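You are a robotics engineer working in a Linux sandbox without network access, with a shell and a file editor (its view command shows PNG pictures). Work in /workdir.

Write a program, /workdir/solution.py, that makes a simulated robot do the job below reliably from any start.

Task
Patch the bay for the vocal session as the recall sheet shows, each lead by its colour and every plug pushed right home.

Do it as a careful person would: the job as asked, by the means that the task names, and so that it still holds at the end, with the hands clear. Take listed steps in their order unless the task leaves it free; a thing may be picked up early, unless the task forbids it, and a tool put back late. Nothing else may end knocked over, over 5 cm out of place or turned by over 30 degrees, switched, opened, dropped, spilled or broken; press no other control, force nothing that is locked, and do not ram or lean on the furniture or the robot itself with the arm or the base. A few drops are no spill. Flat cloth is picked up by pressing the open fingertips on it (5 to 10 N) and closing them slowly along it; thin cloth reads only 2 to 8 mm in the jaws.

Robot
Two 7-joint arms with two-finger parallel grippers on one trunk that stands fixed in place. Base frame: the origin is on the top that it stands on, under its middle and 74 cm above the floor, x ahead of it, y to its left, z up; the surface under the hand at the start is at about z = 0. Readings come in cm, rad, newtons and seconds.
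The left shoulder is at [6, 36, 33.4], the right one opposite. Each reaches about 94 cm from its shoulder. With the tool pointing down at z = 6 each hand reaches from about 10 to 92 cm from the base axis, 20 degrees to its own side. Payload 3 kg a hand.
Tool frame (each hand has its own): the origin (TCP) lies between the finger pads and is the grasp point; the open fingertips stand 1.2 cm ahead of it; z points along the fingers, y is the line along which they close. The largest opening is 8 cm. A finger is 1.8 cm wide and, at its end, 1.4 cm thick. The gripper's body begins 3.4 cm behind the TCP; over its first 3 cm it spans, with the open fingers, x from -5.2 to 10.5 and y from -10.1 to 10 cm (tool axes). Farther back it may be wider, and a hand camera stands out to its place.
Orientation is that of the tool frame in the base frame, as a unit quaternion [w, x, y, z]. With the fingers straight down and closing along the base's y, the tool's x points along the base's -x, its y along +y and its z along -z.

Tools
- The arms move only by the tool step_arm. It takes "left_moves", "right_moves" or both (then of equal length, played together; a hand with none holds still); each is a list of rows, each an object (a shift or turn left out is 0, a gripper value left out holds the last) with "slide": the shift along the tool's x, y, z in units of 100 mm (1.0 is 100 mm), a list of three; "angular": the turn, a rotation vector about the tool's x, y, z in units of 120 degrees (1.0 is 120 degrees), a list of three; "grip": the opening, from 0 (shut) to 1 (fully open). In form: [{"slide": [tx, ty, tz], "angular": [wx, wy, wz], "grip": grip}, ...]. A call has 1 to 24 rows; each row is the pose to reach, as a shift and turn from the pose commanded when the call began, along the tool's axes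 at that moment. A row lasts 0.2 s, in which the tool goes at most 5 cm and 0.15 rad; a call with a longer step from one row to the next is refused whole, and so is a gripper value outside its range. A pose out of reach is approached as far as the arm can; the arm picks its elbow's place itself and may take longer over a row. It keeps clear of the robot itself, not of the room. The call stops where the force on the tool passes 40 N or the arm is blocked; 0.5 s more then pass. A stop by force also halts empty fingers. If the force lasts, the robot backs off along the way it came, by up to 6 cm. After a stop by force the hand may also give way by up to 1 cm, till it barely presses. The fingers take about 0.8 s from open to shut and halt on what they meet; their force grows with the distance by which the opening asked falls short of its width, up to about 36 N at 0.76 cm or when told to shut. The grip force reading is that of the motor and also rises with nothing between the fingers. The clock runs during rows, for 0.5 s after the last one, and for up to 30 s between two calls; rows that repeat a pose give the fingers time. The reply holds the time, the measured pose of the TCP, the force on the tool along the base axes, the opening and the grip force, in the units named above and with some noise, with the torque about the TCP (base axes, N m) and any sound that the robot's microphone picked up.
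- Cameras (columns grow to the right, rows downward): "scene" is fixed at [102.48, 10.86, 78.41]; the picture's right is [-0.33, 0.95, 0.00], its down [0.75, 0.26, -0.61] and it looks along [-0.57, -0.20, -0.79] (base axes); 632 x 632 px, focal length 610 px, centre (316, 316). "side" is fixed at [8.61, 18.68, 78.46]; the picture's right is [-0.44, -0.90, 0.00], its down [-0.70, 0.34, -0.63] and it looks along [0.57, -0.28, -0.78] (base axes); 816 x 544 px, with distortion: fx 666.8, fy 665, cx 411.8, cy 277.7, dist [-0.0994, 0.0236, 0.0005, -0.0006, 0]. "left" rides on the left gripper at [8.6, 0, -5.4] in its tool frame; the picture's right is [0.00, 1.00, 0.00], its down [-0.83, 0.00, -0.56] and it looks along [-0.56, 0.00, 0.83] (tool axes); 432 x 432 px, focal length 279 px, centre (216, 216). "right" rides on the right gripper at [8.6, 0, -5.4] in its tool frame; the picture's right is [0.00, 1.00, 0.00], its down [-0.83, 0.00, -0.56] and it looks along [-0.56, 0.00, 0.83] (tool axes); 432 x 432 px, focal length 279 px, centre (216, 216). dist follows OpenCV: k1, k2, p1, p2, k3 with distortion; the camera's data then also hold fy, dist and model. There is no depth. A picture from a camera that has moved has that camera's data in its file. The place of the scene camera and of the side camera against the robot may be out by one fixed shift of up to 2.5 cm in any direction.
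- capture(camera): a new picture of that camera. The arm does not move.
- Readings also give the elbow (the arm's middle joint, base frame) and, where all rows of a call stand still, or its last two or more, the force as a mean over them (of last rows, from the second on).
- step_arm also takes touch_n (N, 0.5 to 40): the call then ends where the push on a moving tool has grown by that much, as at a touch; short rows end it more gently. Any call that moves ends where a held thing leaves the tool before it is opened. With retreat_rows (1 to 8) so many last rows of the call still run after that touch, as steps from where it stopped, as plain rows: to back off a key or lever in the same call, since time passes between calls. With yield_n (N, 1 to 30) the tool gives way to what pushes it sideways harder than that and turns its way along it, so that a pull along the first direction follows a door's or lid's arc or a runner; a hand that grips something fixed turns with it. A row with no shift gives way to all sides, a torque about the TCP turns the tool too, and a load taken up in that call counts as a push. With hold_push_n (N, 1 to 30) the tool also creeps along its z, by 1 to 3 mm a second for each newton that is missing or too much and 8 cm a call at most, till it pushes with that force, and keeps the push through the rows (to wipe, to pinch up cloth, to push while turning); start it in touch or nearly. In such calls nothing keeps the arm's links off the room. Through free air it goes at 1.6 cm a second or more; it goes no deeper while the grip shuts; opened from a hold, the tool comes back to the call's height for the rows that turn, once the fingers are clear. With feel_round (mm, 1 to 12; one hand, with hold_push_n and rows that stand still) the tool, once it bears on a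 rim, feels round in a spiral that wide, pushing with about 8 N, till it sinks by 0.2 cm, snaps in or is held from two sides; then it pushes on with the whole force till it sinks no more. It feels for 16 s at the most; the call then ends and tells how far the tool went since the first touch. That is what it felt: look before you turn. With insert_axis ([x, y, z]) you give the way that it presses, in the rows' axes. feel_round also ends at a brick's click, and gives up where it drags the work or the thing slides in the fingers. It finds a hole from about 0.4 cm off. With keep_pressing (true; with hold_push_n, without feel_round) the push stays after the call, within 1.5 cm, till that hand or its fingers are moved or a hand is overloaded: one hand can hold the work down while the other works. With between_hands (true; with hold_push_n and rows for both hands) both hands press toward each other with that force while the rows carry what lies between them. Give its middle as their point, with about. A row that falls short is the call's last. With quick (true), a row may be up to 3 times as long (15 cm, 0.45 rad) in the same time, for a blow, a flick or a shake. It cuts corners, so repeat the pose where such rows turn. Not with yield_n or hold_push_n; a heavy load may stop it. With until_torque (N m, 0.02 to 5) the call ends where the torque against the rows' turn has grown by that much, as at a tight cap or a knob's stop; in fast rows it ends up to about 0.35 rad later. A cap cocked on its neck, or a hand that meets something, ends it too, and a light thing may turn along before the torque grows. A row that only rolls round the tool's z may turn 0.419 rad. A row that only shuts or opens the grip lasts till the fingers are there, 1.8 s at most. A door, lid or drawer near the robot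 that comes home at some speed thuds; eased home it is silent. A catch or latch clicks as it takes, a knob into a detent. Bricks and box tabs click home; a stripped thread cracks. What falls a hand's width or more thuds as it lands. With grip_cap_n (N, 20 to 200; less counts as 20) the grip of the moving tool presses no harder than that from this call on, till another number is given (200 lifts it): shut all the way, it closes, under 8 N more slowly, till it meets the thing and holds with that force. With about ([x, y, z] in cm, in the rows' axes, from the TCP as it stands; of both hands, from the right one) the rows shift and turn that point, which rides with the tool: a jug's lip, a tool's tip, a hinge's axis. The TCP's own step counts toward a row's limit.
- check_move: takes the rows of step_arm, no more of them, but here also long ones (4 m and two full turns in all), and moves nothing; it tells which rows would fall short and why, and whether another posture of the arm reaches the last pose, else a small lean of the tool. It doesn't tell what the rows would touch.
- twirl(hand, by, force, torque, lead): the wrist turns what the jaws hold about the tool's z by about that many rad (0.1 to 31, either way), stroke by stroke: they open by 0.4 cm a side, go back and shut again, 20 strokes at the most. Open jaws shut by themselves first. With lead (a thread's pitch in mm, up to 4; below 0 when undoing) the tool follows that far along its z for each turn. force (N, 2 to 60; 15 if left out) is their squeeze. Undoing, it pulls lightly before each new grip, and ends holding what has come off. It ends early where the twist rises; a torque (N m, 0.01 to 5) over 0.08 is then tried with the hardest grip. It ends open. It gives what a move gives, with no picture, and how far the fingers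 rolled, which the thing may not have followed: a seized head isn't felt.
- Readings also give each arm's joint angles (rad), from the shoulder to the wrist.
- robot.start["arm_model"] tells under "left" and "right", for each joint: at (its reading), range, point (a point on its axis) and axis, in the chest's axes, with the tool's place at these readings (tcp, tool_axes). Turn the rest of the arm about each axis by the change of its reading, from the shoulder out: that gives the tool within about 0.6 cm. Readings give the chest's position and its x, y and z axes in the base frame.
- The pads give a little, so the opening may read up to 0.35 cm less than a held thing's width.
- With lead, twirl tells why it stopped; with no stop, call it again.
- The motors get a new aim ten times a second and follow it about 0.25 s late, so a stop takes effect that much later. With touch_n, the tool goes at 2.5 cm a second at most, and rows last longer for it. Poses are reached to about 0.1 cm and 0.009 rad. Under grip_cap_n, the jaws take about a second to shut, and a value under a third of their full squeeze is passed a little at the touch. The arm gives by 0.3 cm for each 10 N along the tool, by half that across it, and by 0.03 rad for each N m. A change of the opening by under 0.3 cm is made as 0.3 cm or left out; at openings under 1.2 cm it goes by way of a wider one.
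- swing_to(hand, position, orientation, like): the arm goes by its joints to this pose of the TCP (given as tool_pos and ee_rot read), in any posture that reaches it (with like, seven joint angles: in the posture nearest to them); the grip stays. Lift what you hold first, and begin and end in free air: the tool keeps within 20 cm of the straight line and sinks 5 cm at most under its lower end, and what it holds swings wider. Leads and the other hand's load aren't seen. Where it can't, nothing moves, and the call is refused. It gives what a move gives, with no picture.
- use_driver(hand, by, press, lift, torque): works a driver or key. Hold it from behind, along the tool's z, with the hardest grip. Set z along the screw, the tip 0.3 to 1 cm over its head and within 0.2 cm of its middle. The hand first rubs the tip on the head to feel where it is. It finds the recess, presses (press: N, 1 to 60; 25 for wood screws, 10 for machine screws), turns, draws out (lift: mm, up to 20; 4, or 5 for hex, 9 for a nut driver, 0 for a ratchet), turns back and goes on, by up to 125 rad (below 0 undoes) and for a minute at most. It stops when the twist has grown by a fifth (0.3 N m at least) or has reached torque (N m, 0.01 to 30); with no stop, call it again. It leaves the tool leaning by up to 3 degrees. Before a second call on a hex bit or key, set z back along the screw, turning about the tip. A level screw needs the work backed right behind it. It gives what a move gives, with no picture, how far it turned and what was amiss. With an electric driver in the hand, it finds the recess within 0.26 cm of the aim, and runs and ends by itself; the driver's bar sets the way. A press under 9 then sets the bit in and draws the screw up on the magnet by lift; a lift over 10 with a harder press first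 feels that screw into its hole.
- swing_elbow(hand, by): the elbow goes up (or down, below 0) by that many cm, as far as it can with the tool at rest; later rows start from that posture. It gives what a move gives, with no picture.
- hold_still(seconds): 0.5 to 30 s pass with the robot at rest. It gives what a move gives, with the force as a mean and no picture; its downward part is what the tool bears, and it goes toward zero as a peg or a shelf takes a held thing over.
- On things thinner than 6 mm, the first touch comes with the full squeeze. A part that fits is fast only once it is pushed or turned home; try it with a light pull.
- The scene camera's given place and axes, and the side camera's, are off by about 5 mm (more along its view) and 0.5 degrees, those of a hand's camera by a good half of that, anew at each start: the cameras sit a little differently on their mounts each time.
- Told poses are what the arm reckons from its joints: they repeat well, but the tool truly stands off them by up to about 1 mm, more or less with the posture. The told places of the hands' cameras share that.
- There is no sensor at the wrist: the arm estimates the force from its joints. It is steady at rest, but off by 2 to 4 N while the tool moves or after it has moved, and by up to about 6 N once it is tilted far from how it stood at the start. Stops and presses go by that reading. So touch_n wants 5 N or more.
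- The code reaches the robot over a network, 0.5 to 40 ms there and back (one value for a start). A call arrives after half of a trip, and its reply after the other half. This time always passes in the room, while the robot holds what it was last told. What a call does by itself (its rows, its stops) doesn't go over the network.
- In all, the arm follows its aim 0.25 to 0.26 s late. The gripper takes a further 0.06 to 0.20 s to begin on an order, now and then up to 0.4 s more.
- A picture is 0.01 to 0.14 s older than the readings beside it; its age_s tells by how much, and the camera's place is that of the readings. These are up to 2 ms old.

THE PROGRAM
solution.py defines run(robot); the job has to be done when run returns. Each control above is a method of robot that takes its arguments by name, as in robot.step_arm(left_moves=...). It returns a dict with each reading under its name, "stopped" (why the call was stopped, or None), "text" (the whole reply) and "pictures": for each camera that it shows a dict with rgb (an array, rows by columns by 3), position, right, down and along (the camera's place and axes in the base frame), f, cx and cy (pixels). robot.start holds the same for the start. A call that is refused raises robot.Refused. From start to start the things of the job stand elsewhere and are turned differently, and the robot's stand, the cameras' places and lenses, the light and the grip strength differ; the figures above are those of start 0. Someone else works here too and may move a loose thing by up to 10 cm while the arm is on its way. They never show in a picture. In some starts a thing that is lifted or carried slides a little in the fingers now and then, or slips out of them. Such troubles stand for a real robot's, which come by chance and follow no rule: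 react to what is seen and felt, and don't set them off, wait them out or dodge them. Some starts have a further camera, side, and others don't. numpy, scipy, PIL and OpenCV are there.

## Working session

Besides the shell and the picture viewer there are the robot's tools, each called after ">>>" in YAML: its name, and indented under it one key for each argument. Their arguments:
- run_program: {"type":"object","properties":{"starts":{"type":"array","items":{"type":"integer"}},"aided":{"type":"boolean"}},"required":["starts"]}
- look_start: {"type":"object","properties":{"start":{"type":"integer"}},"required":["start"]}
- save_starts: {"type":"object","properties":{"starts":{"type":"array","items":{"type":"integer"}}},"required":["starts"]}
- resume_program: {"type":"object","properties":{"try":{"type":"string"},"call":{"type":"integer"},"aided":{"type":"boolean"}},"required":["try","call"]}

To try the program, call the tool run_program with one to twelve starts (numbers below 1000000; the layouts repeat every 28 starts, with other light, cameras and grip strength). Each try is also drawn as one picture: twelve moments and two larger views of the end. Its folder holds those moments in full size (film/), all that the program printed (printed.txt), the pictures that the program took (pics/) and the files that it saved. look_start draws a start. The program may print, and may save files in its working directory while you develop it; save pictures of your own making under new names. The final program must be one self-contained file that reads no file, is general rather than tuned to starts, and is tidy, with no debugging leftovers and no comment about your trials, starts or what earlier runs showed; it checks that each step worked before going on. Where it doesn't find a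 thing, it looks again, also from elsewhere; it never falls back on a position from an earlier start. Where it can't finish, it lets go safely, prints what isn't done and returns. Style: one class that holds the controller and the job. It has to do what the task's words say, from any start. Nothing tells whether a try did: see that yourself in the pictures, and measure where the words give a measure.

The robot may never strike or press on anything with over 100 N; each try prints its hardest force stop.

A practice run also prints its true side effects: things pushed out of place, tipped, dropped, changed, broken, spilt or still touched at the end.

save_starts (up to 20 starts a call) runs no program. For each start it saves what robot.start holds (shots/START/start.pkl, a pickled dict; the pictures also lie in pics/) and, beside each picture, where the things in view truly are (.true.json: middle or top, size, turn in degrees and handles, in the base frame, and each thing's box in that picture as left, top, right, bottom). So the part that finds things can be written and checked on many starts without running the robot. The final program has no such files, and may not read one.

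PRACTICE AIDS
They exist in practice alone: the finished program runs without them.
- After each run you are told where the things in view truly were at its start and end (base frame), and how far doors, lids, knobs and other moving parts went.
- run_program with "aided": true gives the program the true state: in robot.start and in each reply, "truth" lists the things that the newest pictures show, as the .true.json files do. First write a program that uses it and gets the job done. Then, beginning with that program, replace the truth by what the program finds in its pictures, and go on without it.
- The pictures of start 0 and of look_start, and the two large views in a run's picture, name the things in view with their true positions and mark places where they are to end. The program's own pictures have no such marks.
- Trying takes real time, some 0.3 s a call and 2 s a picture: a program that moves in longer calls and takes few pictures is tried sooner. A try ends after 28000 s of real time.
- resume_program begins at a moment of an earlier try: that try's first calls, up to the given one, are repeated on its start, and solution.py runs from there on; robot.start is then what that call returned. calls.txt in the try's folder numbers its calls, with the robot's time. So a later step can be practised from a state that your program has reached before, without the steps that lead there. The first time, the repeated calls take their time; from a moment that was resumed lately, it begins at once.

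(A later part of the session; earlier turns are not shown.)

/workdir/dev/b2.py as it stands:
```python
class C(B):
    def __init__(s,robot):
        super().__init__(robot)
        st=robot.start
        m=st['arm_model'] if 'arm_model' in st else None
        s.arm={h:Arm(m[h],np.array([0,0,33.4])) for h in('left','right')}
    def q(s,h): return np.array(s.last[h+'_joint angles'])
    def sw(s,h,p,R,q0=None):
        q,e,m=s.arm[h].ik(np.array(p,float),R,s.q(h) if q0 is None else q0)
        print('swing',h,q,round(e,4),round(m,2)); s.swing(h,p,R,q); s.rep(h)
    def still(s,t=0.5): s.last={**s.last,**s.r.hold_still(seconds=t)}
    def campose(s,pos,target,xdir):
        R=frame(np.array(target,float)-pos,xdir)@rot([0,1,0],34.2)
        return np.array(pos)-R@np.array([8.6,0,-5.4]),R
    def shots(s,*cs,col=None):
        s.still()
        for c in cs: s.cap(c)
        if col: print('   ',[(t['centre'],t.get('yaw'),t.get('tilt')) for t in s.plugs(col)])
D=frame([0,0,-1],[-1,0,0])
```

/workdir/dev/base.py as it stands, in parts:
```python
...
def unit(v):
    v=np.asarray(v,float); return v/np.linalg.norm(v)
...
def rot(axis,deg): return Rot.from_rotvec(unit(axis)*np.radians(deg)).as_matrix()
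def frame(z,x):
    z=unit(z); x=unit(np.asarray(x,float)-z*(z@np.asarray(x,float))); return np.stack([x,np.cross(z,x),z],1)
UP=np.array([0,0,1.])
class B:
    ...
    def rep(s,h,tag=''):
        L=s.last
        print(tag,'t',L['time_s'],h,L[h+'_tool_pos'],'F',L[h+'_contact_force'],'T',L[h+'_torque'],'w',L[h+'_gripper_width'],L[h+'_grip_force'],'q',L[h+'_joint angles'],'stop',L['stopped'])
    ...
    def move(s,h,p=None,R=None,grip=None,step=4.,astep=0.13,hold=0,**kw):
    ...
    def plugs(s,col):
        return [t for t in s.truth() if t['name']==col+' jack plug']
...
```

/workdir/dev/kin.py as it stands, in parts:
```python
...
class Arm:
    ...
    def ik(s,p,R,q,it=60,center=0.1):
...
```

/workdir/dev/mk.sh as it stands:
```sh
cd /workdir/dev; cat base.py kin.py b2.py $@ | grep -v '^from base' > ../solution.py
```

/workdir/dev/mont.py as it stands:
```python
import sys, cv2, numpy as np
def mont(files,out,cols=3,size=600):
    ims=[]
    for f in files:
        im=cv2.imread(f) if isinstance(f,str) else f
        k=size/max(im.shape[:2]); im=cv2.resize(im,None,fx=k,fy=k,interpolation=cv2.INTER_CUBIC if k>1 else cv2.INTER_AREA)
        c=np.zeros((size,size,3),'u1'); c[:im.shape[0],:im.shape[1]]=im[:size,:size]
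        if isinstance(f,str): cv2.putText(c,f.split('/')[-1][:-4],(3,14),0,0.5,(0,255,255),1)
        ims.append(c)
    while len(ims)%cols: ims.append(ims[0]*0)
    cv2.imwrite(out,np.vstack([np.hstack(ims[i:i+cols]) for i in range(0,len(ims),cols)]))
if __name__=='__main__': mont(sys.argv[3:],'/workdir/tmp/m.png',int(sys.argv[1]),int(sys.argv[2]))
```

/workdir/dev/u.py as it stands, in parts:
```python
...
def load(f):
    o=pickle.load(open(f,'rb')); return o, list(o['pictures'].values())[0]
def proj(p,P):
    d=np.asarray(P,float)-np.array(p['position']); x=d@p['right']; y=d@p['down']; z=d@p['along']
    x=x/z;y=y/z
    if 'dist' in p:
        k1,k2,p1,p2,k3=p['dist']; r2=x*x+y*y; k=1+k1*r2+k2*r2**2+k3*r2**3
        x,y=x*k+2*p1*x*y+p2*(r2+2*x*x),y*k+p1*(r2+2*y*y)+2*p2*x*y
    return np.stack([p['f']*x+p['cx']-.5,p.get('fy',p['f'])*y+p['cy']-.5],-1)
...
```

>>> run_program:
  starts: [0]
  aided: true

```text
start 0: the program ran to its end; ended at 66 s after 56 calls; force stops 0; side effects: none; picture: runs/005_start0/film.png
truly, at the start (base frame, cm): green jack lead middle [55.4, 0.6, 0.4]; green jack plug middle [57.2, -9.2, 0.7], turned 179.0 degrees; green jack plug middle [53.2, -9.2, 0.7], turned 179.0 degrees; red jack lead middle [37.6, 5.6, 0.4]; red jack plug middle [39.9, -4.1, 0.7], turned -178.0 degrees; red jack plug middle [36.0, -4.2, 0.7], turned -178.0 degrees; yellow jack lead middle [76.4, -1.5, 0.4]; yellow jack plug middle [76.5, -11.5, 0.7], turned 169.0 degrees; yellow jack plug middle [72.6, -10.7, 0.7], turned 169.0 degrees; purple jack lead middle [33.9, -4.1, 0.3]; purple jack plug middle [35.4, -14.2, 0.7], turned 163.0 degrees; purple jack plug middle [31.6, -13.0, 0.7], turned 163.0 degrees; orange jack lead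 middle [46.0, 1.2, 0.4]; orange jack plug middle [49.0, -8.3, 0.7], turned -174.0 degrees; orange jack plug middle [45.0, -8.8, 0.7], turned -174.0 degrees; white jack lead middle [62.8, 7.4, 0.4]
truly, at the end (base frame, cm): green jack lead middle [55.4, 0.6, 0.4]; green jack plug middle [57.2, -9.2, 0.7], turned 179.0 degrees; green jack plug middle [53.2, -9.2, 0.7], turned 179.0 degrees; red jack lead middle [37.6, 5.6, 0.4]; red jack plug middle [39.9, -4.1, 0.7], turned -178.0 degrees; red jack plug middle [36.0, -4.2, 0.7], turned -178.0 degrees; yellow jack lead middle [76.4, -1.5, 0.4]; yellow jack plug middle [76.5, -11.5, 0.7], turned 169.0 degrees; yellow jack plug middle [72.6, -10.7, 0.7], turned 169.0 degrees; purple jack lead middle [33.9, -4.1, 0.3]; purple jack plug middle [35.4, -14.2, 0.7], turned 163.0 degrees; purple jack plug middle [31.6, -13.0, 0.7], turned 163.0 degrees; orange jack lead middle [46.0, 1.2, 0.4]; orange jack plug middle [49.0, -8.3, 0.7], turned -174.0 degrees; orange jack plug middle [45.0, -8.8, 0.7], turned -174.0 degrees; white jack lead middle [62.8, 7.4, 0.4]
T [-0.14, 0.11, 0.1] w 8.0 0.1 q [0.424, 0.805, 0.351, 1.302, 0.358, 1.29, 0.457] stop None
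 t 7.1 left [52.33, -20.27, 12.41] F [0.6, 0.2, 0.8] T [-0.02, 0.04, 0.05] w 8.0 0.0 q [0.707, 0.798, 0.201, 1.443, -0.054, 0.89, 0.415] stop None
 t 11.1 left [58.67, -12.53, 19.92] F [0.5, -1.0, 0.8] T [0.3, 0.08, -0.07] w 8.0 0.2 q [0.272, 0.855, 0.365, 1.332, 0.737, 1.306, 0.972] stop None
 t 14.0 left [51.97, -13.73, 11.76] F [2.1, -1.6, 1.9] T [0.45, 0.08, 0.15] w 8.0 0.0 q [0.248, 0.686, 0.562, 1.908, 1.592, 0.428, 0.712] stop None
 t 16.9 left [51.97, -8.87, 29.85] F [0.8, -1.8, 0.2] T [0.26, 0.2, -0.04] w 8.0 0.1 q [0.192, 0.195, 0.517, 2.098, 1.222, 0.607, 1.276] stop None
 t 19.4 left [51.08, -6.2, 12.83] F [0.9, -2.5, 2.3] T [0.31, -0.01, 0.05] w 8.0 0.0 q [0.019, 0.654, 0.51, 2.126, 1.854, 1.004, 0.182] stop None
 t 24.9 left [52.44, -19.52, 18.68] F [-0.4, 0.5, 0.5] T [0.0, -0.01, 0.24] w 8.0 0.1 q [0.74, 0.908, 0.178, 1.03, -0.023, 1.452, 0.077] stop None
 t 28.0 left [49.07, -16.32, 20.28] F [1.4, -0.4, -0.8] T [0.13, 0.08, 0.03] w 8.0 0.1 q [0.731, 0.503, 0.211, 1.735, -0.368, 0.873, -0.422] stop None
 t 32.3 left [56.1, -12.95, 30.18] F [1.1, -0.2, 1.1] T [0.24, 0.04, -0.01] w 8.0 0.0 q [0.187, 0.665, 0.454, 1.47, 0.878, 1.34, -0.112] stop None
 t 34.8 left [62.88, -11.41, 26.47] F [-0.1, -1.2, 1.4] T [0.29, -0.14, 0.06] w 8.0 0.1 q [0.293, 1.342, 0.49, 0.443, 0.737, 1.869, 0.04] stop None
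fell short
 t 44.6 right [54.8, -19.06, 21.16] F [0.1, -0.3, -0.4] T [-0.06, 0.04, 0.2] w 8.0 0.0 q [0.101, 0.368, 0.234, 1.861, -0.016, 1.447, 0.384] stop None
 t 47.1 right [53.38, -17.27, 17.14] F [0.3, -0.7, -0.4] T [0.11, 0.01, 0.14] w 8.0 0.1 q [0.213, 0.321, 0.182, 2.039, -0.089, 1.18, 0.951] stop None
 t 51.2 right [52.06, -17.52, 23.1] F [0.1, -0.2, 0.8] T [0.01, 0.01, 0.06] w 8.0 0.1 q [0.199, -0.035, 0.147, 2.414, 0.271, 0.716, 1.719] stop None
 t 56.5 right [57.41, -15.08, 20.02] F [-0.6, -1.3, -0.7] T [0.0, 0.19, 0.13] w 8.0 0.1 q [0.271, 0.719, 0.293, 1.396, -0.384, 1.892, -0.148] stop None
 t 59.5 right [52.04, -15.55, 12.12] F [1.3, -0.2, 0.8] T [0.21, 0.08, 0.0] w 8.0 0.0 q [0.262, 0.496, 0.382, 2.025, -0.792, 1.332, -0.449] stop None
 t 62.0 right [51.98, -8.88, 29.94] F [0.8, -1.5, -0.2] T [0.17, 0.2, 0.03] w 8.0 0.0 q [0.398, 0.391, 0.433, 1.719, -0.714, 1.808, -0.6] stop None
 t 64.5 right [51.23, -10.31, 12.21] F [0.5, -1.0, 2.1] T [0.36, 0.23, 0.04] w 8.0 0.0 q [0.539, 0.808, 0.333, 1.655, -0.922, 1.883, -0.267] stop None
45.05624222755432
```

```bash
cd /workdir/dev; cat > t1.py <<'E'
from u import *
from scipy.optimize import least_squares
d='../runs/005_start0/'
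def holes(p,z=5):
    out={}
    for i in range(8):
        for j in range(2):
            c=np.array([63.2-3.2*i,-23.3+4.3*j,z])
            for it in range(3):
                r=0.9 if it==0 else 0.5
                a,b=np.meshgrid(np.arange(-r,r+.01,.03),np.arange(-r,r+.01,.03))
                P=c+np.stack([a,b,a*0],-1); uv=proj(p,P).astype('f4')
                g=cv2.remap(p['rgb'].max(2).astype('f4'),uv,None,cv2.INTER_LINEAR)
                if uv.min()<0 or uv.max()>431: break
                gb=cv2.GaussianBlur(g,(0,0),4)
                w=np.clip((gb.min()+np.percentile(g,70))/2-g,0,None)*(a*a+b*b<r*r)+1e-9
                if it==0: w=(gb==gb.min())*1.
                c=c+[(w*a).sum()/w.sum(),(w*b).sum()/w.sum(),0]
            else: out[i,j]=proj(p,c)
    return out
def res(x,cal):
    r=[]
    for p,h in zip(pics,H):
        q=dict(p)
        M=np.stack([p['right'],p['down'],p['along']],1); q['position']=p['position']+M@x[6:9]; M=M@Rot.from_rotvec(x[9:12]).as_matrix()
        q['right'],q['down'],q['along']=M.T
        if cal: q['f']=p['f']*(1+x[12])
        for (i,j),uv in h.items():
            r+=list(proj(q,x[:3]+rot(UP,x[3])@[-i*x[4],j*x[5],0])-uv)
    r+=list(x[6:9]/.3*.1)+list(x[9:12]/.005*.1)
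    return np.array(r)
for hand in('left','right'):
  pics=[load(f)[1] for f in sorted(glob.glob(d+f'c*{hand}.pkl'))]
  H=[holes(p) for p in pics]
  for cal in(0,1):
    s=least_squares(res,[63.,-23.2,5,0,3.15,4.3]+[0]*(6+cal),args=(cal,),loss='cauchy',f_scale=.5)
    print(hand,np.round(s.x,4).tolist(),np.median(abs(s.fun)),len(s.fun))
    k=0
    for h in H:
        r=s.fun[k:k+2*len(h)].reshape(-1,2);k+=2*len(h)
        if len(h) and not cal: print(len(h),np.median(r,0),np.median(abs(r-np.median(r,0))).round(2))
E
python3 t1.py; cd ..;python3 dev/mont.py 5 360 $(ls runs/005_start0/pics/*.png | grep -v 000_ )
```

```text
left [62.8898, -23.1516, 4.9822, -0.1526, 3.0995, 4.1923, 0.1128, -0.1653, 1.1236, -0.0023, 0.0012, -0.0004] 0.0801001370120531 322
16 [-0.1   0.21] 0.04
14 [ 0.08 -0.18] 0.04
16 [-0.01 -0.22] 0.03
16 [0.08 0.13] 0.04
16 [0.17 0.  ] 0.04
16 [-0.28 -0.  ] 0.05
16 [-0.06  0.  ] 0.03
16 [0.13 0.03] 0.05
16 [-0.    0.05] 0.04
16 [-0.01 -0.02] 0.03
left [62.8893, -23.1511, 4.9828, -0.1513, 3.0994, 4.1923, 0.1125, -0.1649, 1.1187, -0.0023, 0.0012, -0.0004, 0.0002] 0.08186854341093408 322
right [62.9257, -23.1579, 5.1242, 0.1096, 3.0984, 4.1905, 0.3033, -0.2119, -0.104, 0.0011, 0.0012, -0.0078] 0.08581316953512896 230
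16 [-0.03 -0.03] 0.03
16 [-0.08  0.07] 0.04
16 [ 0.03 -0.19] 0.03
16 [-0.14  0.31] 0.02
16 [ 0.09 -0.  ] 0.02
16 [0.09 0.01] 0.02
16 [ 0.09 -0.11] 0.03
right [62.8568, -23.1525, 5.1206, 0.0729, 3.0791, 4.1646, 0.3021, -0.2109, -0.1006, 0.0011, 0.0012, -0.0072, 0.0063] 0.08405534337052245 230
```

View /workdir/tmp/m.png

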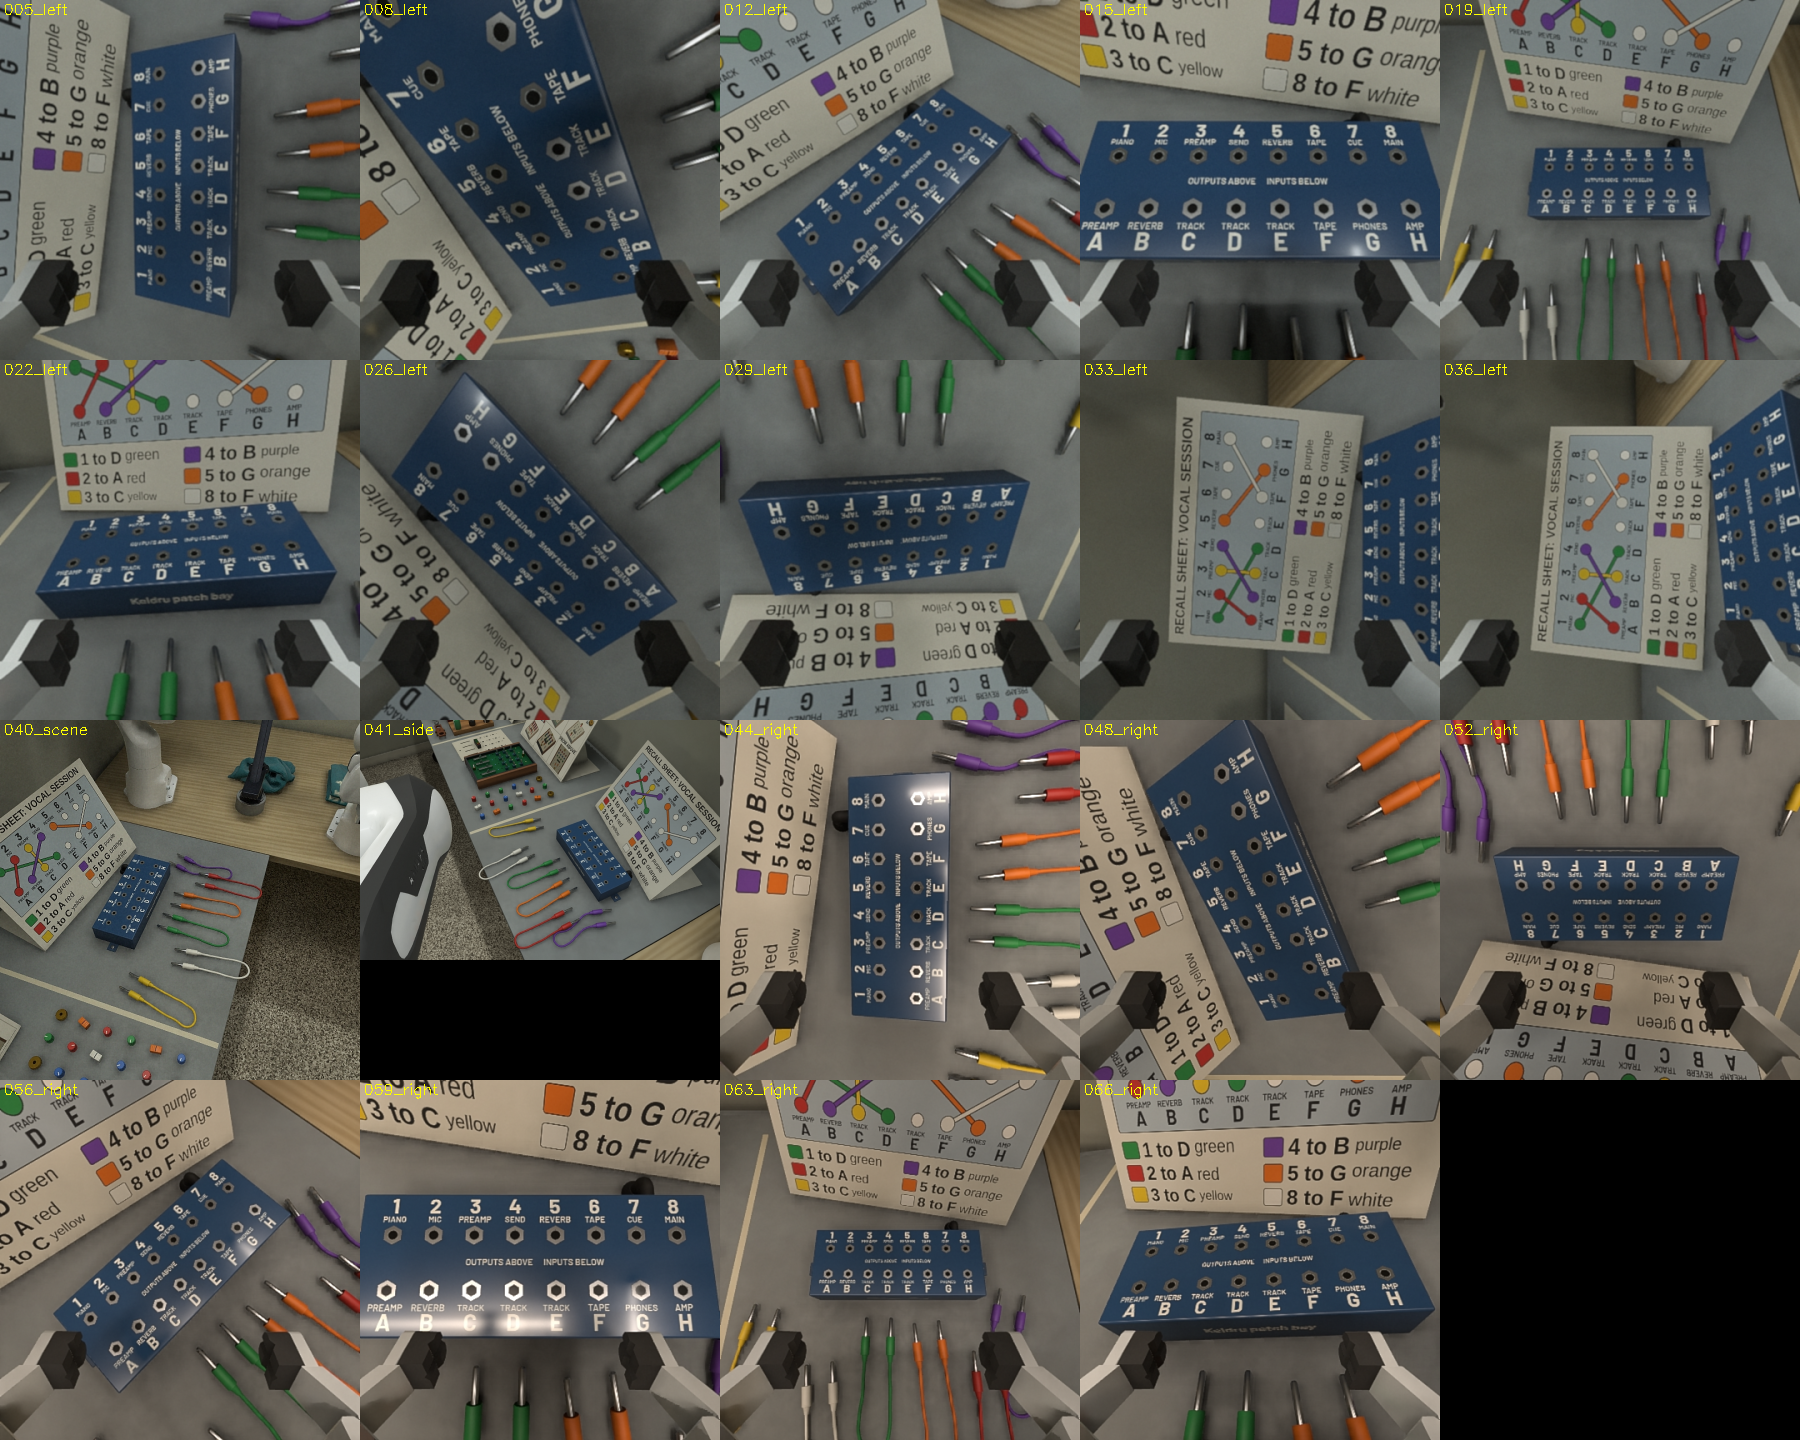

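```bash
cd /workdir/dev; cat > e4.py <<'E'
def sock(i,j): return np.array([62.9-3.1*i,-23.15+4.2*j,5.0])
def run(robot):
    b=C(robot); t=time.time()
    b.move('right',[30,-40,40],D)
    b.sw('right',*b.campose([30,-27,28],[55,-16,8],[-1,0,0]))
    def first(col,k,i,verbose=False):
        b.shots('scene')
        pl=sorted(b.plugs(col),key=lambda t:t['centre'][0])[k]
        Y=rot(UP,pl['yaw']-180); d=Y@[0,-1,0]
        R=Y@frame([0,-1,-1],UP); P=np.array(pl['centre'])-1.3*d; P[2]=1.6
        b.sw('left',P+[0,4,14],R,[0.43, 0.81, 0.27, 1.83, 1.48, 0.44, 0.78])
        b.move('left',P+[0,0,2],grip=2.6)
        b.move('left',P,touch_n=8)
        b.move('left',grip=0)
        b.move('left',P+[0,0,10])
        R=frame([0,-1,-1],-UP)
        b.move('left',R=b.cmd['left'][1]@rot(UP,90),astep=.3)
        b.move('left',R=R)
        S=sock(i,1); T=S+[0,0.9,4.9]
        b.move('left',T+[0,8,1.5])
        b.move('left',T+[0,0,1.5]); b.shots('left','right',col=col); b.rep('left')
        if verbose:
            for dz in(0.3,0,-.3,-.6,-1,-1.5,-2,-2.3,-2.6,-2.8,-3,-3.2,-3.4):
                b.move('left',T+[0,0,dz],hold=2); b.rep('left',dz); print(b.plugs(col)[0]['centre'],[l for l in b.last['text'].split('\n') if 'sound' in l or 'click' in l])
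                if b.last['left_contact_force'][2]>30: break
        else:
            b.move('left',T+[0,0,-3.4],touch_n=28); b.rep('left')
        b.shots('left','right',col=col)
        b.move('left',grip=2.0)
        b.move('left',b.cmd['left'][0]+[0,6,8]); b.shots('right',col=col)
        b.move('left',b.cmd['left'][0]+[0,10,10]); b.still(10); b.shots('left','right','scene',col=col)
    first('green',1,3,True)
    first('orange',0,6)
    first('red',1,0)
    print(time.time()-t)
E
sh mk.sh e4.py; cat > t2.py <<'E'
from u import *
d='../runs/005_start0/'
P=[load(d+f)[1] for f in('c008_left.pkl','c009_left.pkl','c010_scene.pkl','c011_side.pkl')]
mont([cv2.convertScaleAbs(p['rgb'][:,:,::-1],alpha=1.5) for p in P[:2]],'../tmp/m.png',2,864)
E
python3 t2.py
```

```text
(no output)
```

>>> run_program:
  starts: [0]
  aided: true

```text
start 0: the program ran to its end; ended at 130 s after 98 calls; force stops 0; side effects: none; picture: runs/006_start0/film.png
truly, at the start (base frame, cm): green jack lead middle [55.4, 0.6, 0.4]; green jack plug middle [57.2, -9.2, 0.7], turned 179.0 degrees; green jack plug middle [53.2, -9.2, 0.7], turned 179.0 degrees; red jack lead middle [37.6, 5.6, 0.4]; red jack plug middle [39.9, -4.1, 0.7], turned -178.0 degrees; red jack plug middle [36.0, -4.2, 0.7], turned -178.0 degrees; yellow jack lead middle [76.4, -1.5, 0.4]; yellow jack plug middle [76.5, -11.5, 0.7], turned 169.0 degrees; yellow jack plug middle [72.6, -10.7, 0.7], turned 169.0 degrees; purple jack lead middle [33.9, -4.1, 0.3]; purple jack plug middle [35.4, -14.2, 0.7], turned 163.0 degrees; purple jack plug middle [31.6, -13.0, 0.7], turned 163.0 degrees; orange jack lead middle [46.0, 1.2, 0.4]; orange jack plug middle [49.0, -8.3, 0.7], turned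 -174.0 degrees; orange jack plug middle [45.0, -8.8, 0.7], turned -174.0 degrees; white jack lead middle [62.8, 7.4, 0.4]
truly, at the end (base frame, cm): green jack lead middle [57.7, -18.0, 13.6]; green jack plug middle [53.6, -18.9, 5.6], turned 0.0 degrees; green jack plug middle [57.9, -14.2, 3.2], turned 6.0 degrees; red jack lead middle [67.2, -19.1, 14.0]; red jack plug middle [62.9, -18.9, 5.8], turned 4.0 degrees; red jack plug middle [67.4, -19.2, 3.3], turned 0.0 degrees; yellow jack lead middle [76.4, -1.5, 0.4]; yellow jack plug middle [76.5, -11.5, 0.7], turned 169.0 degrees; yellow jack plug middle [72.6, -10.7, 0.7], turned 169.0 degrees; purple jack lead middle [34.0, -4.1, 0.3]; purple jack plug middle [35.4, -14.2, 0.7], turned 163.0 degrees; purple jack plug middle [31.6, -13.0, 0.7], turned 163.0 degrees; orange jack lead middle [39.8, -18.3, 13.7]; orange jack plug middle [39.4, -14.2, 3.2], turned -5.0 degrees; orange jack plug middle [44.3, -18.9, 5.8], turned 0.0 degrees; white jack lead middle [62.8, 7.4, 0.4]
833, 0.478, 1.73, 1.161, 0.272, -1.991] stop None
[53.6, -18.9, 6.4] []
-3 t 32.4 left [53.6, -18.01, 7.72] F [-2.0, 2.2, 18.1] T [0.3, 0.23, 0.07] w 1.25 36.2 q [0.422, 0.834, 0.478, 1.73, 1.161, 0.272, -1.991] stop None
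[53.6, -18.9, 6.4] []
-3.2 t 33.5 left [53.6, -18.02, 7.11] F [0.0, 0.0, 11.2] T [0.15, 0.2, 0.17] w 1.26 35.7 q [0.421, 0.85, 0.482, 1.721, 1.166, 0.267, -2.004] stop None
[53.6, -18.9, 5.8] []
-3.4 t 34.6 left [53.6, -18.02, 6.89] F [0.0, -0.3, 10.3] T [0.15, 0.1, 0.22] w 1.26 36.2 q [0.419, 0.855, 0.487, 1.719, 1.169, 0.262, -2.012] stop None
[53.6, -18.9, 5.6] []
    [([53.6, -18.9, 5.6], 0.0, 1), ([58.8, -14.2, 3.2], 4.0, 19)]
    [([53.6, -18.9, 5.6], 0.0, 1), ([58.7, -14.2, 3.2], 4.0, 19)]
    [([53.6, -18.9, 5.6], 0.0, 1), ([58.7, -14.2, 3.2], 4.0, 19)]
swing left [0.39 0.25 0.38 2.33 1.69 0.4  0.84] 0.0 0.7
 t 58.4 left [44.85, -3.56, 15.58] F [1.1, -1.1, 0.6] T [0.31, 0.23, 0.19] w 1.96 0.1 q [0.375, 0.257, 0.401, 2.33, 1.682, 0.396, 0.845] stop None
    [([39.4, -14.4, 3.3], -3.0, 18), ([44.3, -18.9, 10.1], 0.0, 1)]
 t 70.5 left [44.3, -18.04, 11.4] F [1.1, -0.9, 1.1] T [0.26, 0.21, 0.01] w 1.26 36.1 q [0.717, 0.576, 0.258, 1.951, 1.607, 0.321, -2.18] stop None
 t 73.0 left [44.26, -18.06, 7.09] F [-1.9, 3.3, 12.3] T [0.16, 0.05, 0.17] w 1.26 35.9 q [0.733, 0.674, 0.237, 1.895, 1.733, 0.335, -2.334] stop None
    [([39.4, -14.2, 3.2], -5.0, 20), ([44.3, -18.9, 5.8], 0.0, 1)]
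    [([39.4, -14.2, 3.2], -5.0, 20), ([44.3, -18.9, 5.8], 0.0, 1)]
    [([39.4, -14.2, 3.2], -5.0, 20), ([44.3, -18.9, 5.8], 0.0, 1)]
swing left [0.35 0.1  0.39 2.54 1.72 0.51 0.75] 0.0 0.5
 t 95.8 left [39.84, 1.17, 15.56] F [1.0, -0.8, 1.9] T [0.38, 0.2, 0.08] w 1.96 0.0 q [0.384, 0.096, 0.356, 2.536, 1.717, 0.51, 0.75] stop None
    [([62.9, -18.9, 10.1], 2.0, 0), ([67.6, -19.3, 3.3], 0.0, 15)]
 t 109.2 left [62.9, -18.01, 11.4] F [1.3, -1.8, 0.6] T [0.26, 0.21, 0.09] w 1.26 35.4 q [0.658, 0.871, 0.061, 1.449, 1.148, 0.592, -1.801] stop None
 t 112.2 left [62.85, -18.04, 7.07] F [2.6, -2.4, -6.9] T [0.41, 0.02, 0.3] w 1.25 36.0 q [0.634, 0.96, 0.101, 1.401, 1.18, 0.553, -1.871] stop stopped in row 2 (left hand): the force on the tool changed by as much as was asked; the commanded pose now lies on the row's line, as far along as the tool got
    [([62.9, -18.9, 5.8], 4.0, 1), ([67.4, -19.2, 3.3], 0.0, 12)]
    [([62.9, -18.9, 5.8], 4.0, 1), ([67.4, -19.2, 3.3], 0.0, 12)]
    [([62.9, -18.9, 5.8], 4.0, 1), ([67.4, -19.2, 3.3], 0.0, 12)]
177.69414281845093
```

View /workdir/tmp/m.png

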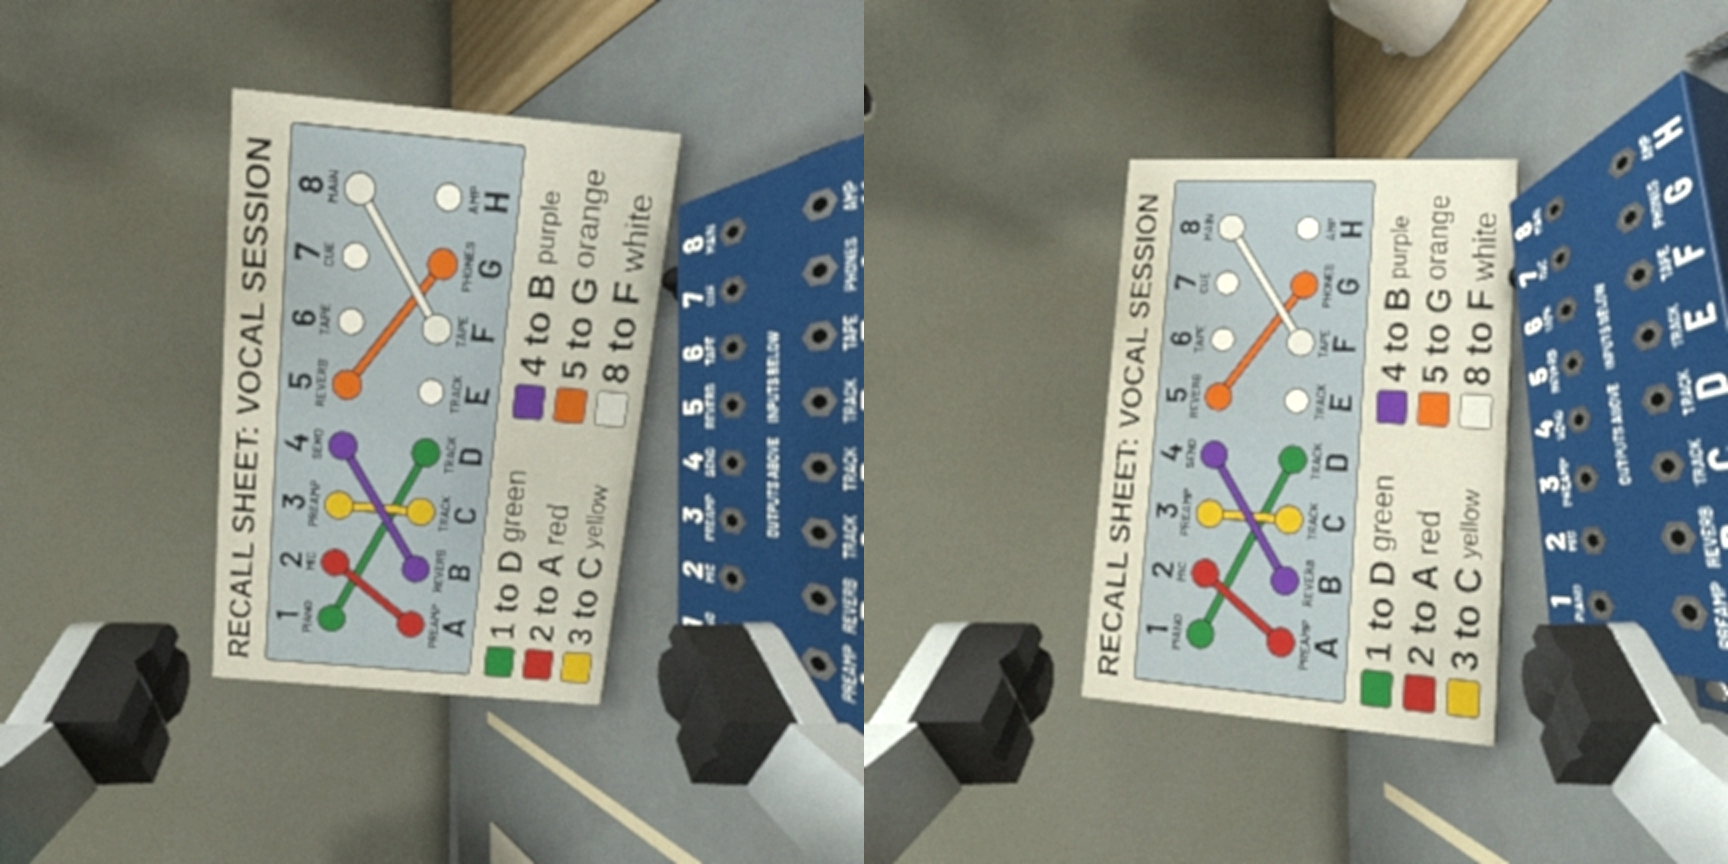

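```bash
cd /workdir; sed -e 's/ q \[.*stop/ stop/' runs/006_start0/printed.txt | sed -n 6,34p | cut -c1-170; python3 dev/mont.py 3 560 $(ls runs/006_start0/pics/*.png | tail -n 7 | sed 4d); cd dev; cat > t2.py <<'E'
from u import *
d='../runs/005_start0/'
P=[load(d+f)[1] for f in('c008_left.pkl','c009_left.pkl')]
def ray(p,uv):
    M=np.stack([p['right'],p['down'],p['along']],1); o=p['position']+M@[.113,-.165,1.12]; M=M@Rot.from_rotvec([-.0023,.0012,-.0004]).as_matrix()
    return o,unit(M@[(uv[0]/2-216)/p['f'],(uv[1]/2-216)/p['f'],1])
def tri(rs):
    A=sum(np.eye(3)-np.outer(d,d) for o,d in rs); b=sum((np.eye(3)-np.outer(d,d))@o for o,d in rs); return np.linalg.solve(A,b)
X={}
for n,a,b in(('tr',(233,88),(1130,159)),('br',(681,134),(1518,159)),('bl',(599,704),(1494,745)),('tl',(213,675),(1082,696)),('1',(331,618),(1200,634)),('8',(359,188),(1231,227)),('A',(410,624),(1280,642)),('H',(448,197),(1308,229))):
    X[n]=tri([ray(P[0],a),ray(P[1],(b[0]-864,b[1]))]); print(n,X[n])
u=unit(X['br']-X['bl']);v=unit(X['tl']-X['bl']);print(u,v,np.degrees(np.arccos(v[2])))
for n in X: print(n,(X[n]-X['bl'])@np.array([u,v]).T)
E
python3 t2.py
```

```text
 t 20.1 left [53.58, -18.09, 11.43] F [1.8, -1.0, 0.7] T [0.18, 0.27, 0.02] w 1.25 36.1 stop None
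0.3 t 21.3 left [53.56, -18.01, 10.19] F [0.9, -0.6, 0.8] T [0.31, 0.03, 0.11] w 1.25 35.7 stop None
[53.6, -18.9, 8.9] []
0 t 22.4 left [53.57, -18.06, 9.89] F [1.2, -0.7, 0.9] T [0.24, 0.14, 0.07] w 1.25 35.8 stop None
[53.6, -19.0, 8.5] []
-0.3 t 23.5 left [53.58, -18.05, 9.61] F [1.2, -0.3, 0.8] T [0.18, 0.1, 0.0] w 1.25 36.5 stop None
[53.6, -19.0, 8.3] []
-0.6 t 24.6 left [53.59, -18.01, 9.33] F [1.5, 0.5, 0.6] T [0.22, 0.13, 0.23] w 1.25 36.0 stop None
[53.6, -18.9, 8.0] []
-1 t 25.7 left [53.6, -18.02, 8.96] F [1.9, -0.1, 1.1] T [0.13, 0.23, 0.14] w 1.25 35.8 stop None
[53.6, -18.9, 7.6] []
-1.5 t 26.8 left [53.63, -18.01, 8.63] F [0.9, 0.6, 5.0] T [0.14, 0.23, 0.18] w 1.25 35.7 stop None
[53.6, -18.9, 7.3] []
-2 t 27.9 left [53.59, -18.0, 8.02] F [1.5, -0.2, 3.8] T [0.14, 0.15, 0.23] w 1.25 35.9 stop None
[53.6, -18.9, 6.7] []
-2.3 t 29.1 left [53.61, -18.02, 7.93] F [0.1, 0.8, 8.4] T [0.13, 0.17, 0.16] w 1.25 35.8 stop None
[53.6, -18.9, 6.6] []
-2.6 t 30.2 left [53.61, -17.98, 7.83] F [-0.9, 1.4, 12.7] T [0.19, 0.23, 0.12] w 1.25 36.4 stop None
[53.6, -18.9, 6.5] []
-2.8 t 31.3 left [53.6, -18.01, 7.74] F [-1.0, 0.9, 14.9] T [0.3, 0.18, 0.08] w 1.25 36.0 stop None
[53.6, -18.9, 6.4] []
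-3 t 32.4 left [53.6, -18.01, 7.72] F [-2.0, 2.2, 18.1] T [0.3, 0.23, 0.07] w 1.25 36.2 stop None
[53.6, -18.9, 6.4] []
-3.2 t 33.5 left [53.6, -18.02, 7.11] F [0.0, 0.0, 11.2] T [0.15, 0.2, 0.17] w 1.26 35.7 stop None
[53.6, -18.9, 5.8] []
-3.4 t 34.6 left [53.6, -18.02, 6.89] F [0.0, -0.3, 10.3] T [0.15, 0.1, 0.22] w 1.26 36.2 stop None
[53.6, -18.9, 5.6] []
    [([53.6, -18.9, 5.6], 0.0, 1), ([58.8, -14.2, 3.2], 4.0, 19)]
    [([53.6, -18.9, 5.6], 0.0, 1), ([58.7, -14.2, 3.2], 4.0, 19)]
tr [ 29.29 -44.02  26.44]
br [ 31.82 -29.33   0.39]
bl [ 73.25 -36.44   0.45]
tl [ 70.77 -51.66  26.43]
1 [ 66.09 -46.19  18.87]
8 [ 35.31 -40.9   18.84]
A [ 66.58 -43.14  13.68]
H [ 35.82 -38.01  13.52]
[-0.99  0.17 -0.  ] [-0.08 -0.5   0.86] 30.676431742459833
tr [42.   29.78]
br [42.03 -0.23]
bl [0. 0.]
tl [-0.17 30.21]
1 [ 5.38 21.33]
8 [36.61 21.17]
A [ 5.42 15.29]
H [36.6 15.1]
```

View /workdir/tmp/m.png

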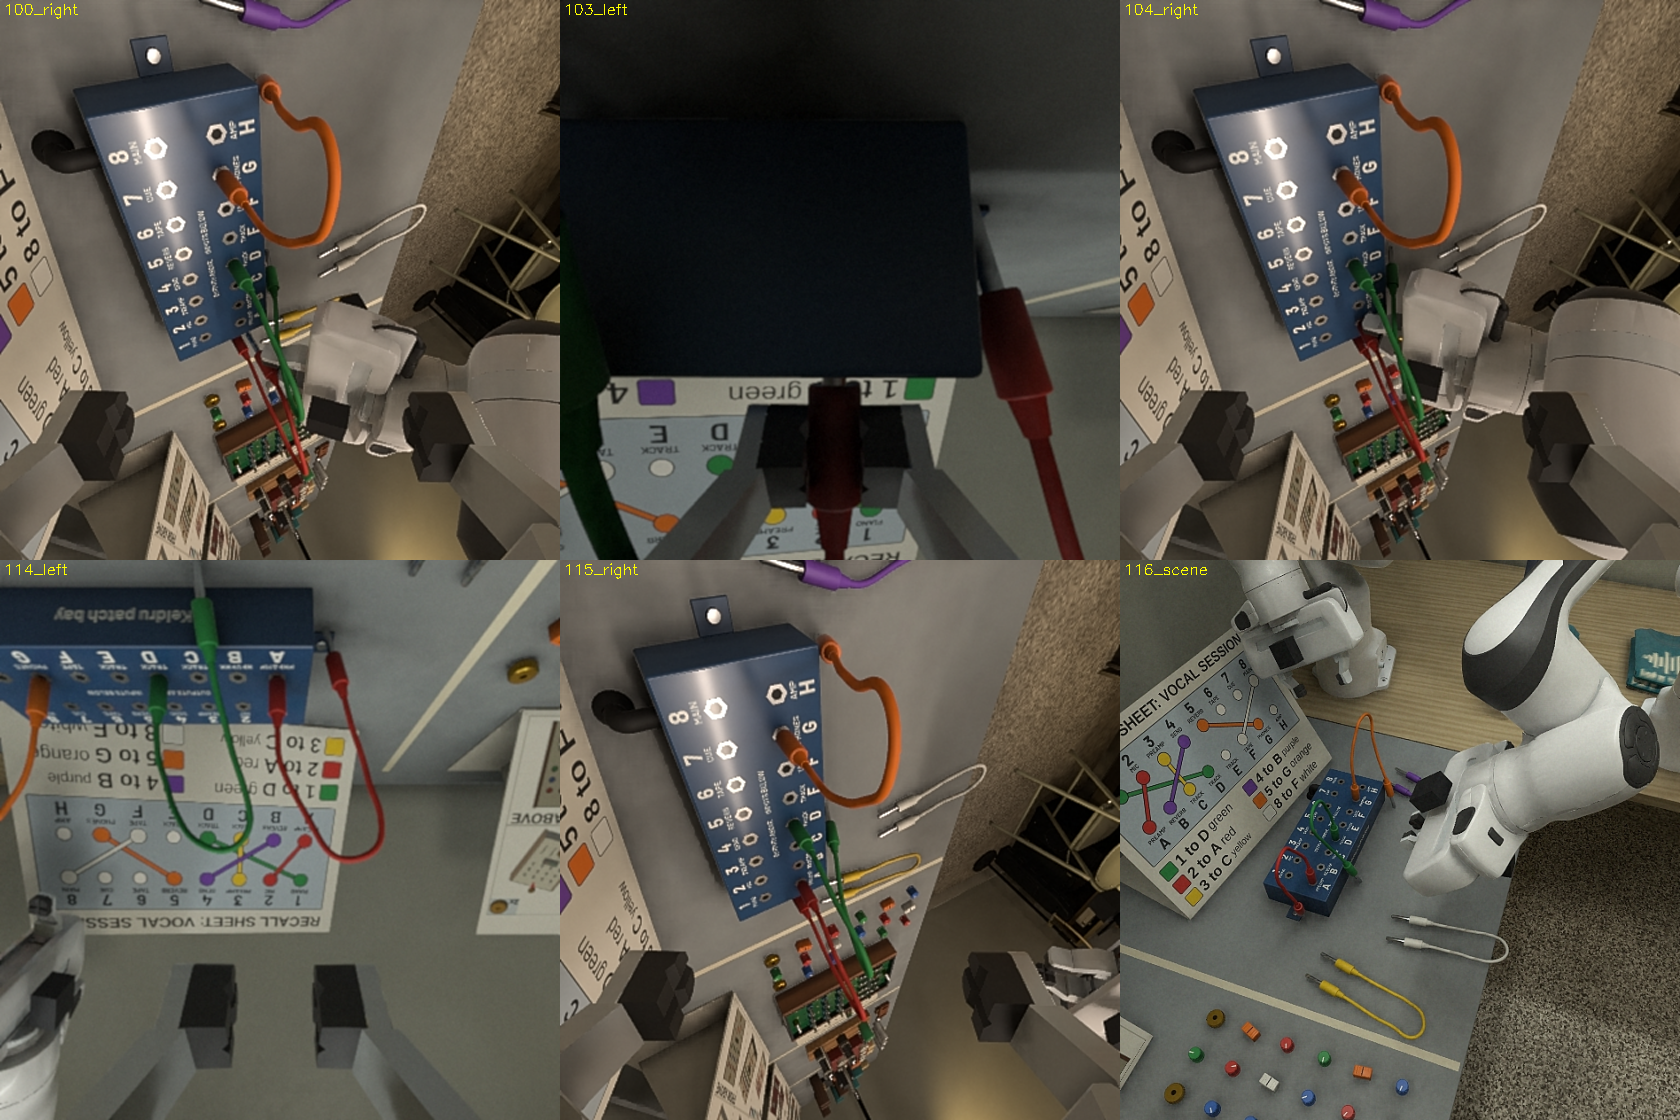

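>>> save_starts:
  starts: [28,56,84,112]

```text
shots/28: start.pkl, pics/000_scene.true.json, pics/000_right.true.json, pics/000_left.true.json, pics/000_side.true.json
shots/56: start.pkl, pics/000_scene.true.json, pics/000_right.true.json, pics/000_left.true.json, pics/000_side.true.json
shots/84: start.pkl, pics/000_scene.true.json, pics/000_right.true.json, pics/000_left.true.json, pics/000_side.true.json
shots/112: start.pkl, pics/000_scene.true.json, pics/000_right.true.json, pics/000_left.true.json, pics/000_side.true.json
```

```bash
cd /workdir/dev; python3 -c "
from kin import *
for i in(0,28,56,84,112):
    s=pickle.load(open(f'../shots/{i}/start.pkl','rb')); print(s['left_tool_pos'],s['pictures']['scene']['position'],list(s['pictures']),json.load(open(f'../shots/{i}/pics/000_scene.true.json'))['things'][1]['centre'])
A=Arm(s['arm_model']['right'],np.array(s['chest position']))
for p in([67,-19,5],[58,-14,5],[39,-14,5],[58,-8,5]):
  for lean in(0,15,30):
    for az in(90,110):
      R=rot(UP,az-90)@rot([1,0,0],-lean)@frame(-UP,[0,1,0])
      q=A.at.copy();q[6]=1.5;print(p,lean,az,R[:,2],*A.ik(np.array(p,float),R,q))
"
```

```text
[66.03, 16.36, 31.59] [102.48  10.86  78.41] ['scene', 'right', 'left', 'side'] [57.2, -9.2, 0.7]
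[64.62, 18.33, 35.04] [137.23  23.88  90.27] ['scene', 'right', 'left', 'side'] [57.2, -9.2, 0.7]
[49.65, 20.68, 29.47] [ 3.81 18.45 74.58] ['scene', 'right', 'left', 'side'] [57.2, -9.2, 0.7]
[54.36, 18.93, 33.57] [92.59 22.75 81.29] ['scene', 'right', 'left', 'side'] [57.2, -9.2, 0.7]
[65.96, 16.59, 29.77] [106.97   6.05  75.58] ['scene', 'right', 'left', 'side'] [57.2, -9.2, 0.7]
[67, -19, 5] 0 90 [ 0.  0. -1.] [ 0.96  0.88 -0.75  1.82  0.83  0.79  1.35] 1.2021989033201147e-15 0.7315599757588633
[67, -19, 5] 0 110 [ 0.  0. -1.] [ 0.83  0.8  -0.58  1.84  0.65  0.71  1.09] 8.977284448993234e-16 0.9314268869479005
[67, -19, 5] 15 90 [ 0.   -0.26 -0.97] [ 1.15  1.06 -0.94  1.75  0.75  0.89  1.5 ] 3.985455911771204e-16 0.5722895225898372
[67, -19, 5] 15 110 [ 0.09 -0.24 -0.97] [ 1.1   0.95 -0.83  1.84  0.63  0.69  1.22] 1.6343256120919793e-15 0.774155275415182
[67, -19, 5] 30 90 [ 0.   -0.5  -0.87] [ 1.24  1.23 -1.05  1.66  0.62  1.01  1.66] 1.5325027928315395e-15 0.41747393417791523
[67, -19, 5] 30 110 [ 0.17 -0.47 -0.87] [ 1.28  1.14 -0.99  1.83  0.57  0.71  1.38] 7.312279660486215e-16 0.5885612648865959
[58, -14, 5] 0 90 [ 0.  0. -1.] [ 1.25  0.78 -0.82  2.08  0.93  0.7   1.37] 8.936817769223383e-16 0.7070759910375326
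[58, -14, 5] 0 110 [ 0.  0. -1.] [ 1.1   0.68 -0.66  2.1   0.75  0.61  1.12] 7.172133982217224e-16 0.9383129577371929
[58, -14, 5] 15 90 [ 0.   -0.26 -0.97] [ 1.46  1.02 -1.02  2.    0.85  0.86  1.54] 6.27328205770105e-16 0.54019441515172
[58, -14, 5] 15 110 [ 0.09 -0.24 -0.97] [ 1.41  0.9  -0.92  2.08  0.74  0.66  1.26] 1.121029989437198e-15 0.8179300233804914
[58, -14, 5] 30 90 [ 0.   -0.5  -0.87] [ 1.54  1.2  -1.11  1.9   0.72  1.01  1.69] 4.977377027926377e-16 0.38575574824306913
[58, -14, 5] 30 110 [ 0.17 -0.47 -0.87] [ 1.58  1.11 -1.05  2.04  0.66  0.73  1.42] 1.1577998683680975e-15 0.6144563889875965
[39, -14, 5] 0 90 [ 0.  0. -1.] [ 1.7   0.48 -0.9   2.62  1.08  0.43  1.39] 1.0043142669461247e-15 0.4213059629736424
[39, -14, 5] 0 110 [ 0.  0. -1.] [ 1.54  0.4  -0.76  2.64  0.92  0.34  1.14] 9.685868902318194e-16 0.399684100702157
[39, -14, 5] 15 90 [ 0.   -0.26 -0.97] [ 2.03  0.86 -1.15  2.53  1.03  0.75  1.58] 4.957803681457803e-16 0.49929998281375965
[39, -14, 5] 15 110 [ 0.09 -0.24 -0.97] [ 1.99  0.73 -1.07  2.59  0.94  0.53  1.31] 5.797343390517467e-16 0.45012901892514634
[39, -14, 5] 30 90 [ 0.   -0.5  -0.87] [ 2.12  1.11 -1.19  2.42  0.89  0.97  1.73] 9.509093947686435e-16 0.34285262443883124
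[39, -14, 5] 30 110 [ 0.17 -0.47 -0.87] [ 2.16  1.01 -1.13  2.52  0.85  0.7   1.5 ] 4.2601579026380375e-16 0.5142183627249883
[58, -8, 5] 0 90 [ 0.  0. -1.] [ 1.32  0.85 -0.84  1.98  0.94  0.76  1.48] 3.39391515290113e-16 0.6012235128810113
[58, -8, 5] 0 110 [ 0.  0. -1.] [ 1.18  0.75 -0.68  2.    0.77  0.67  1.22] 8.287701639900366e-16 0.856615686230596
[58, -8, 5] 15 90 [ 0.   -0.26 -0.97] [ 1.49  1.07 -1.03  1.88  0.85  0.95  1.64] 6.405181972560283e-16 0.4353327527805564
[58, -8, 5] 15 110 [ 0.09 -0.24 -0.97] [ 1.45  0.96 -0.92  1.96  0.73  0.74  1.37] 7.09508051651796e-16 0.7100072393600738
[58, -8, 5] 30 90 [ 0.   -0.5  -0.87] [ 1.55  1.24 -1.11  1.75  0.71  1.12  1.79] 4.199184400231285e-16 0.2914180113078313
[58, -8, 5] 30 110 [ 0.17 -0.47 -0.87] [ 1.59  1.15 -1.05  1.9   0.63  0.83  1.53] 7.633414749670699e-16 0.5496283067770638
```

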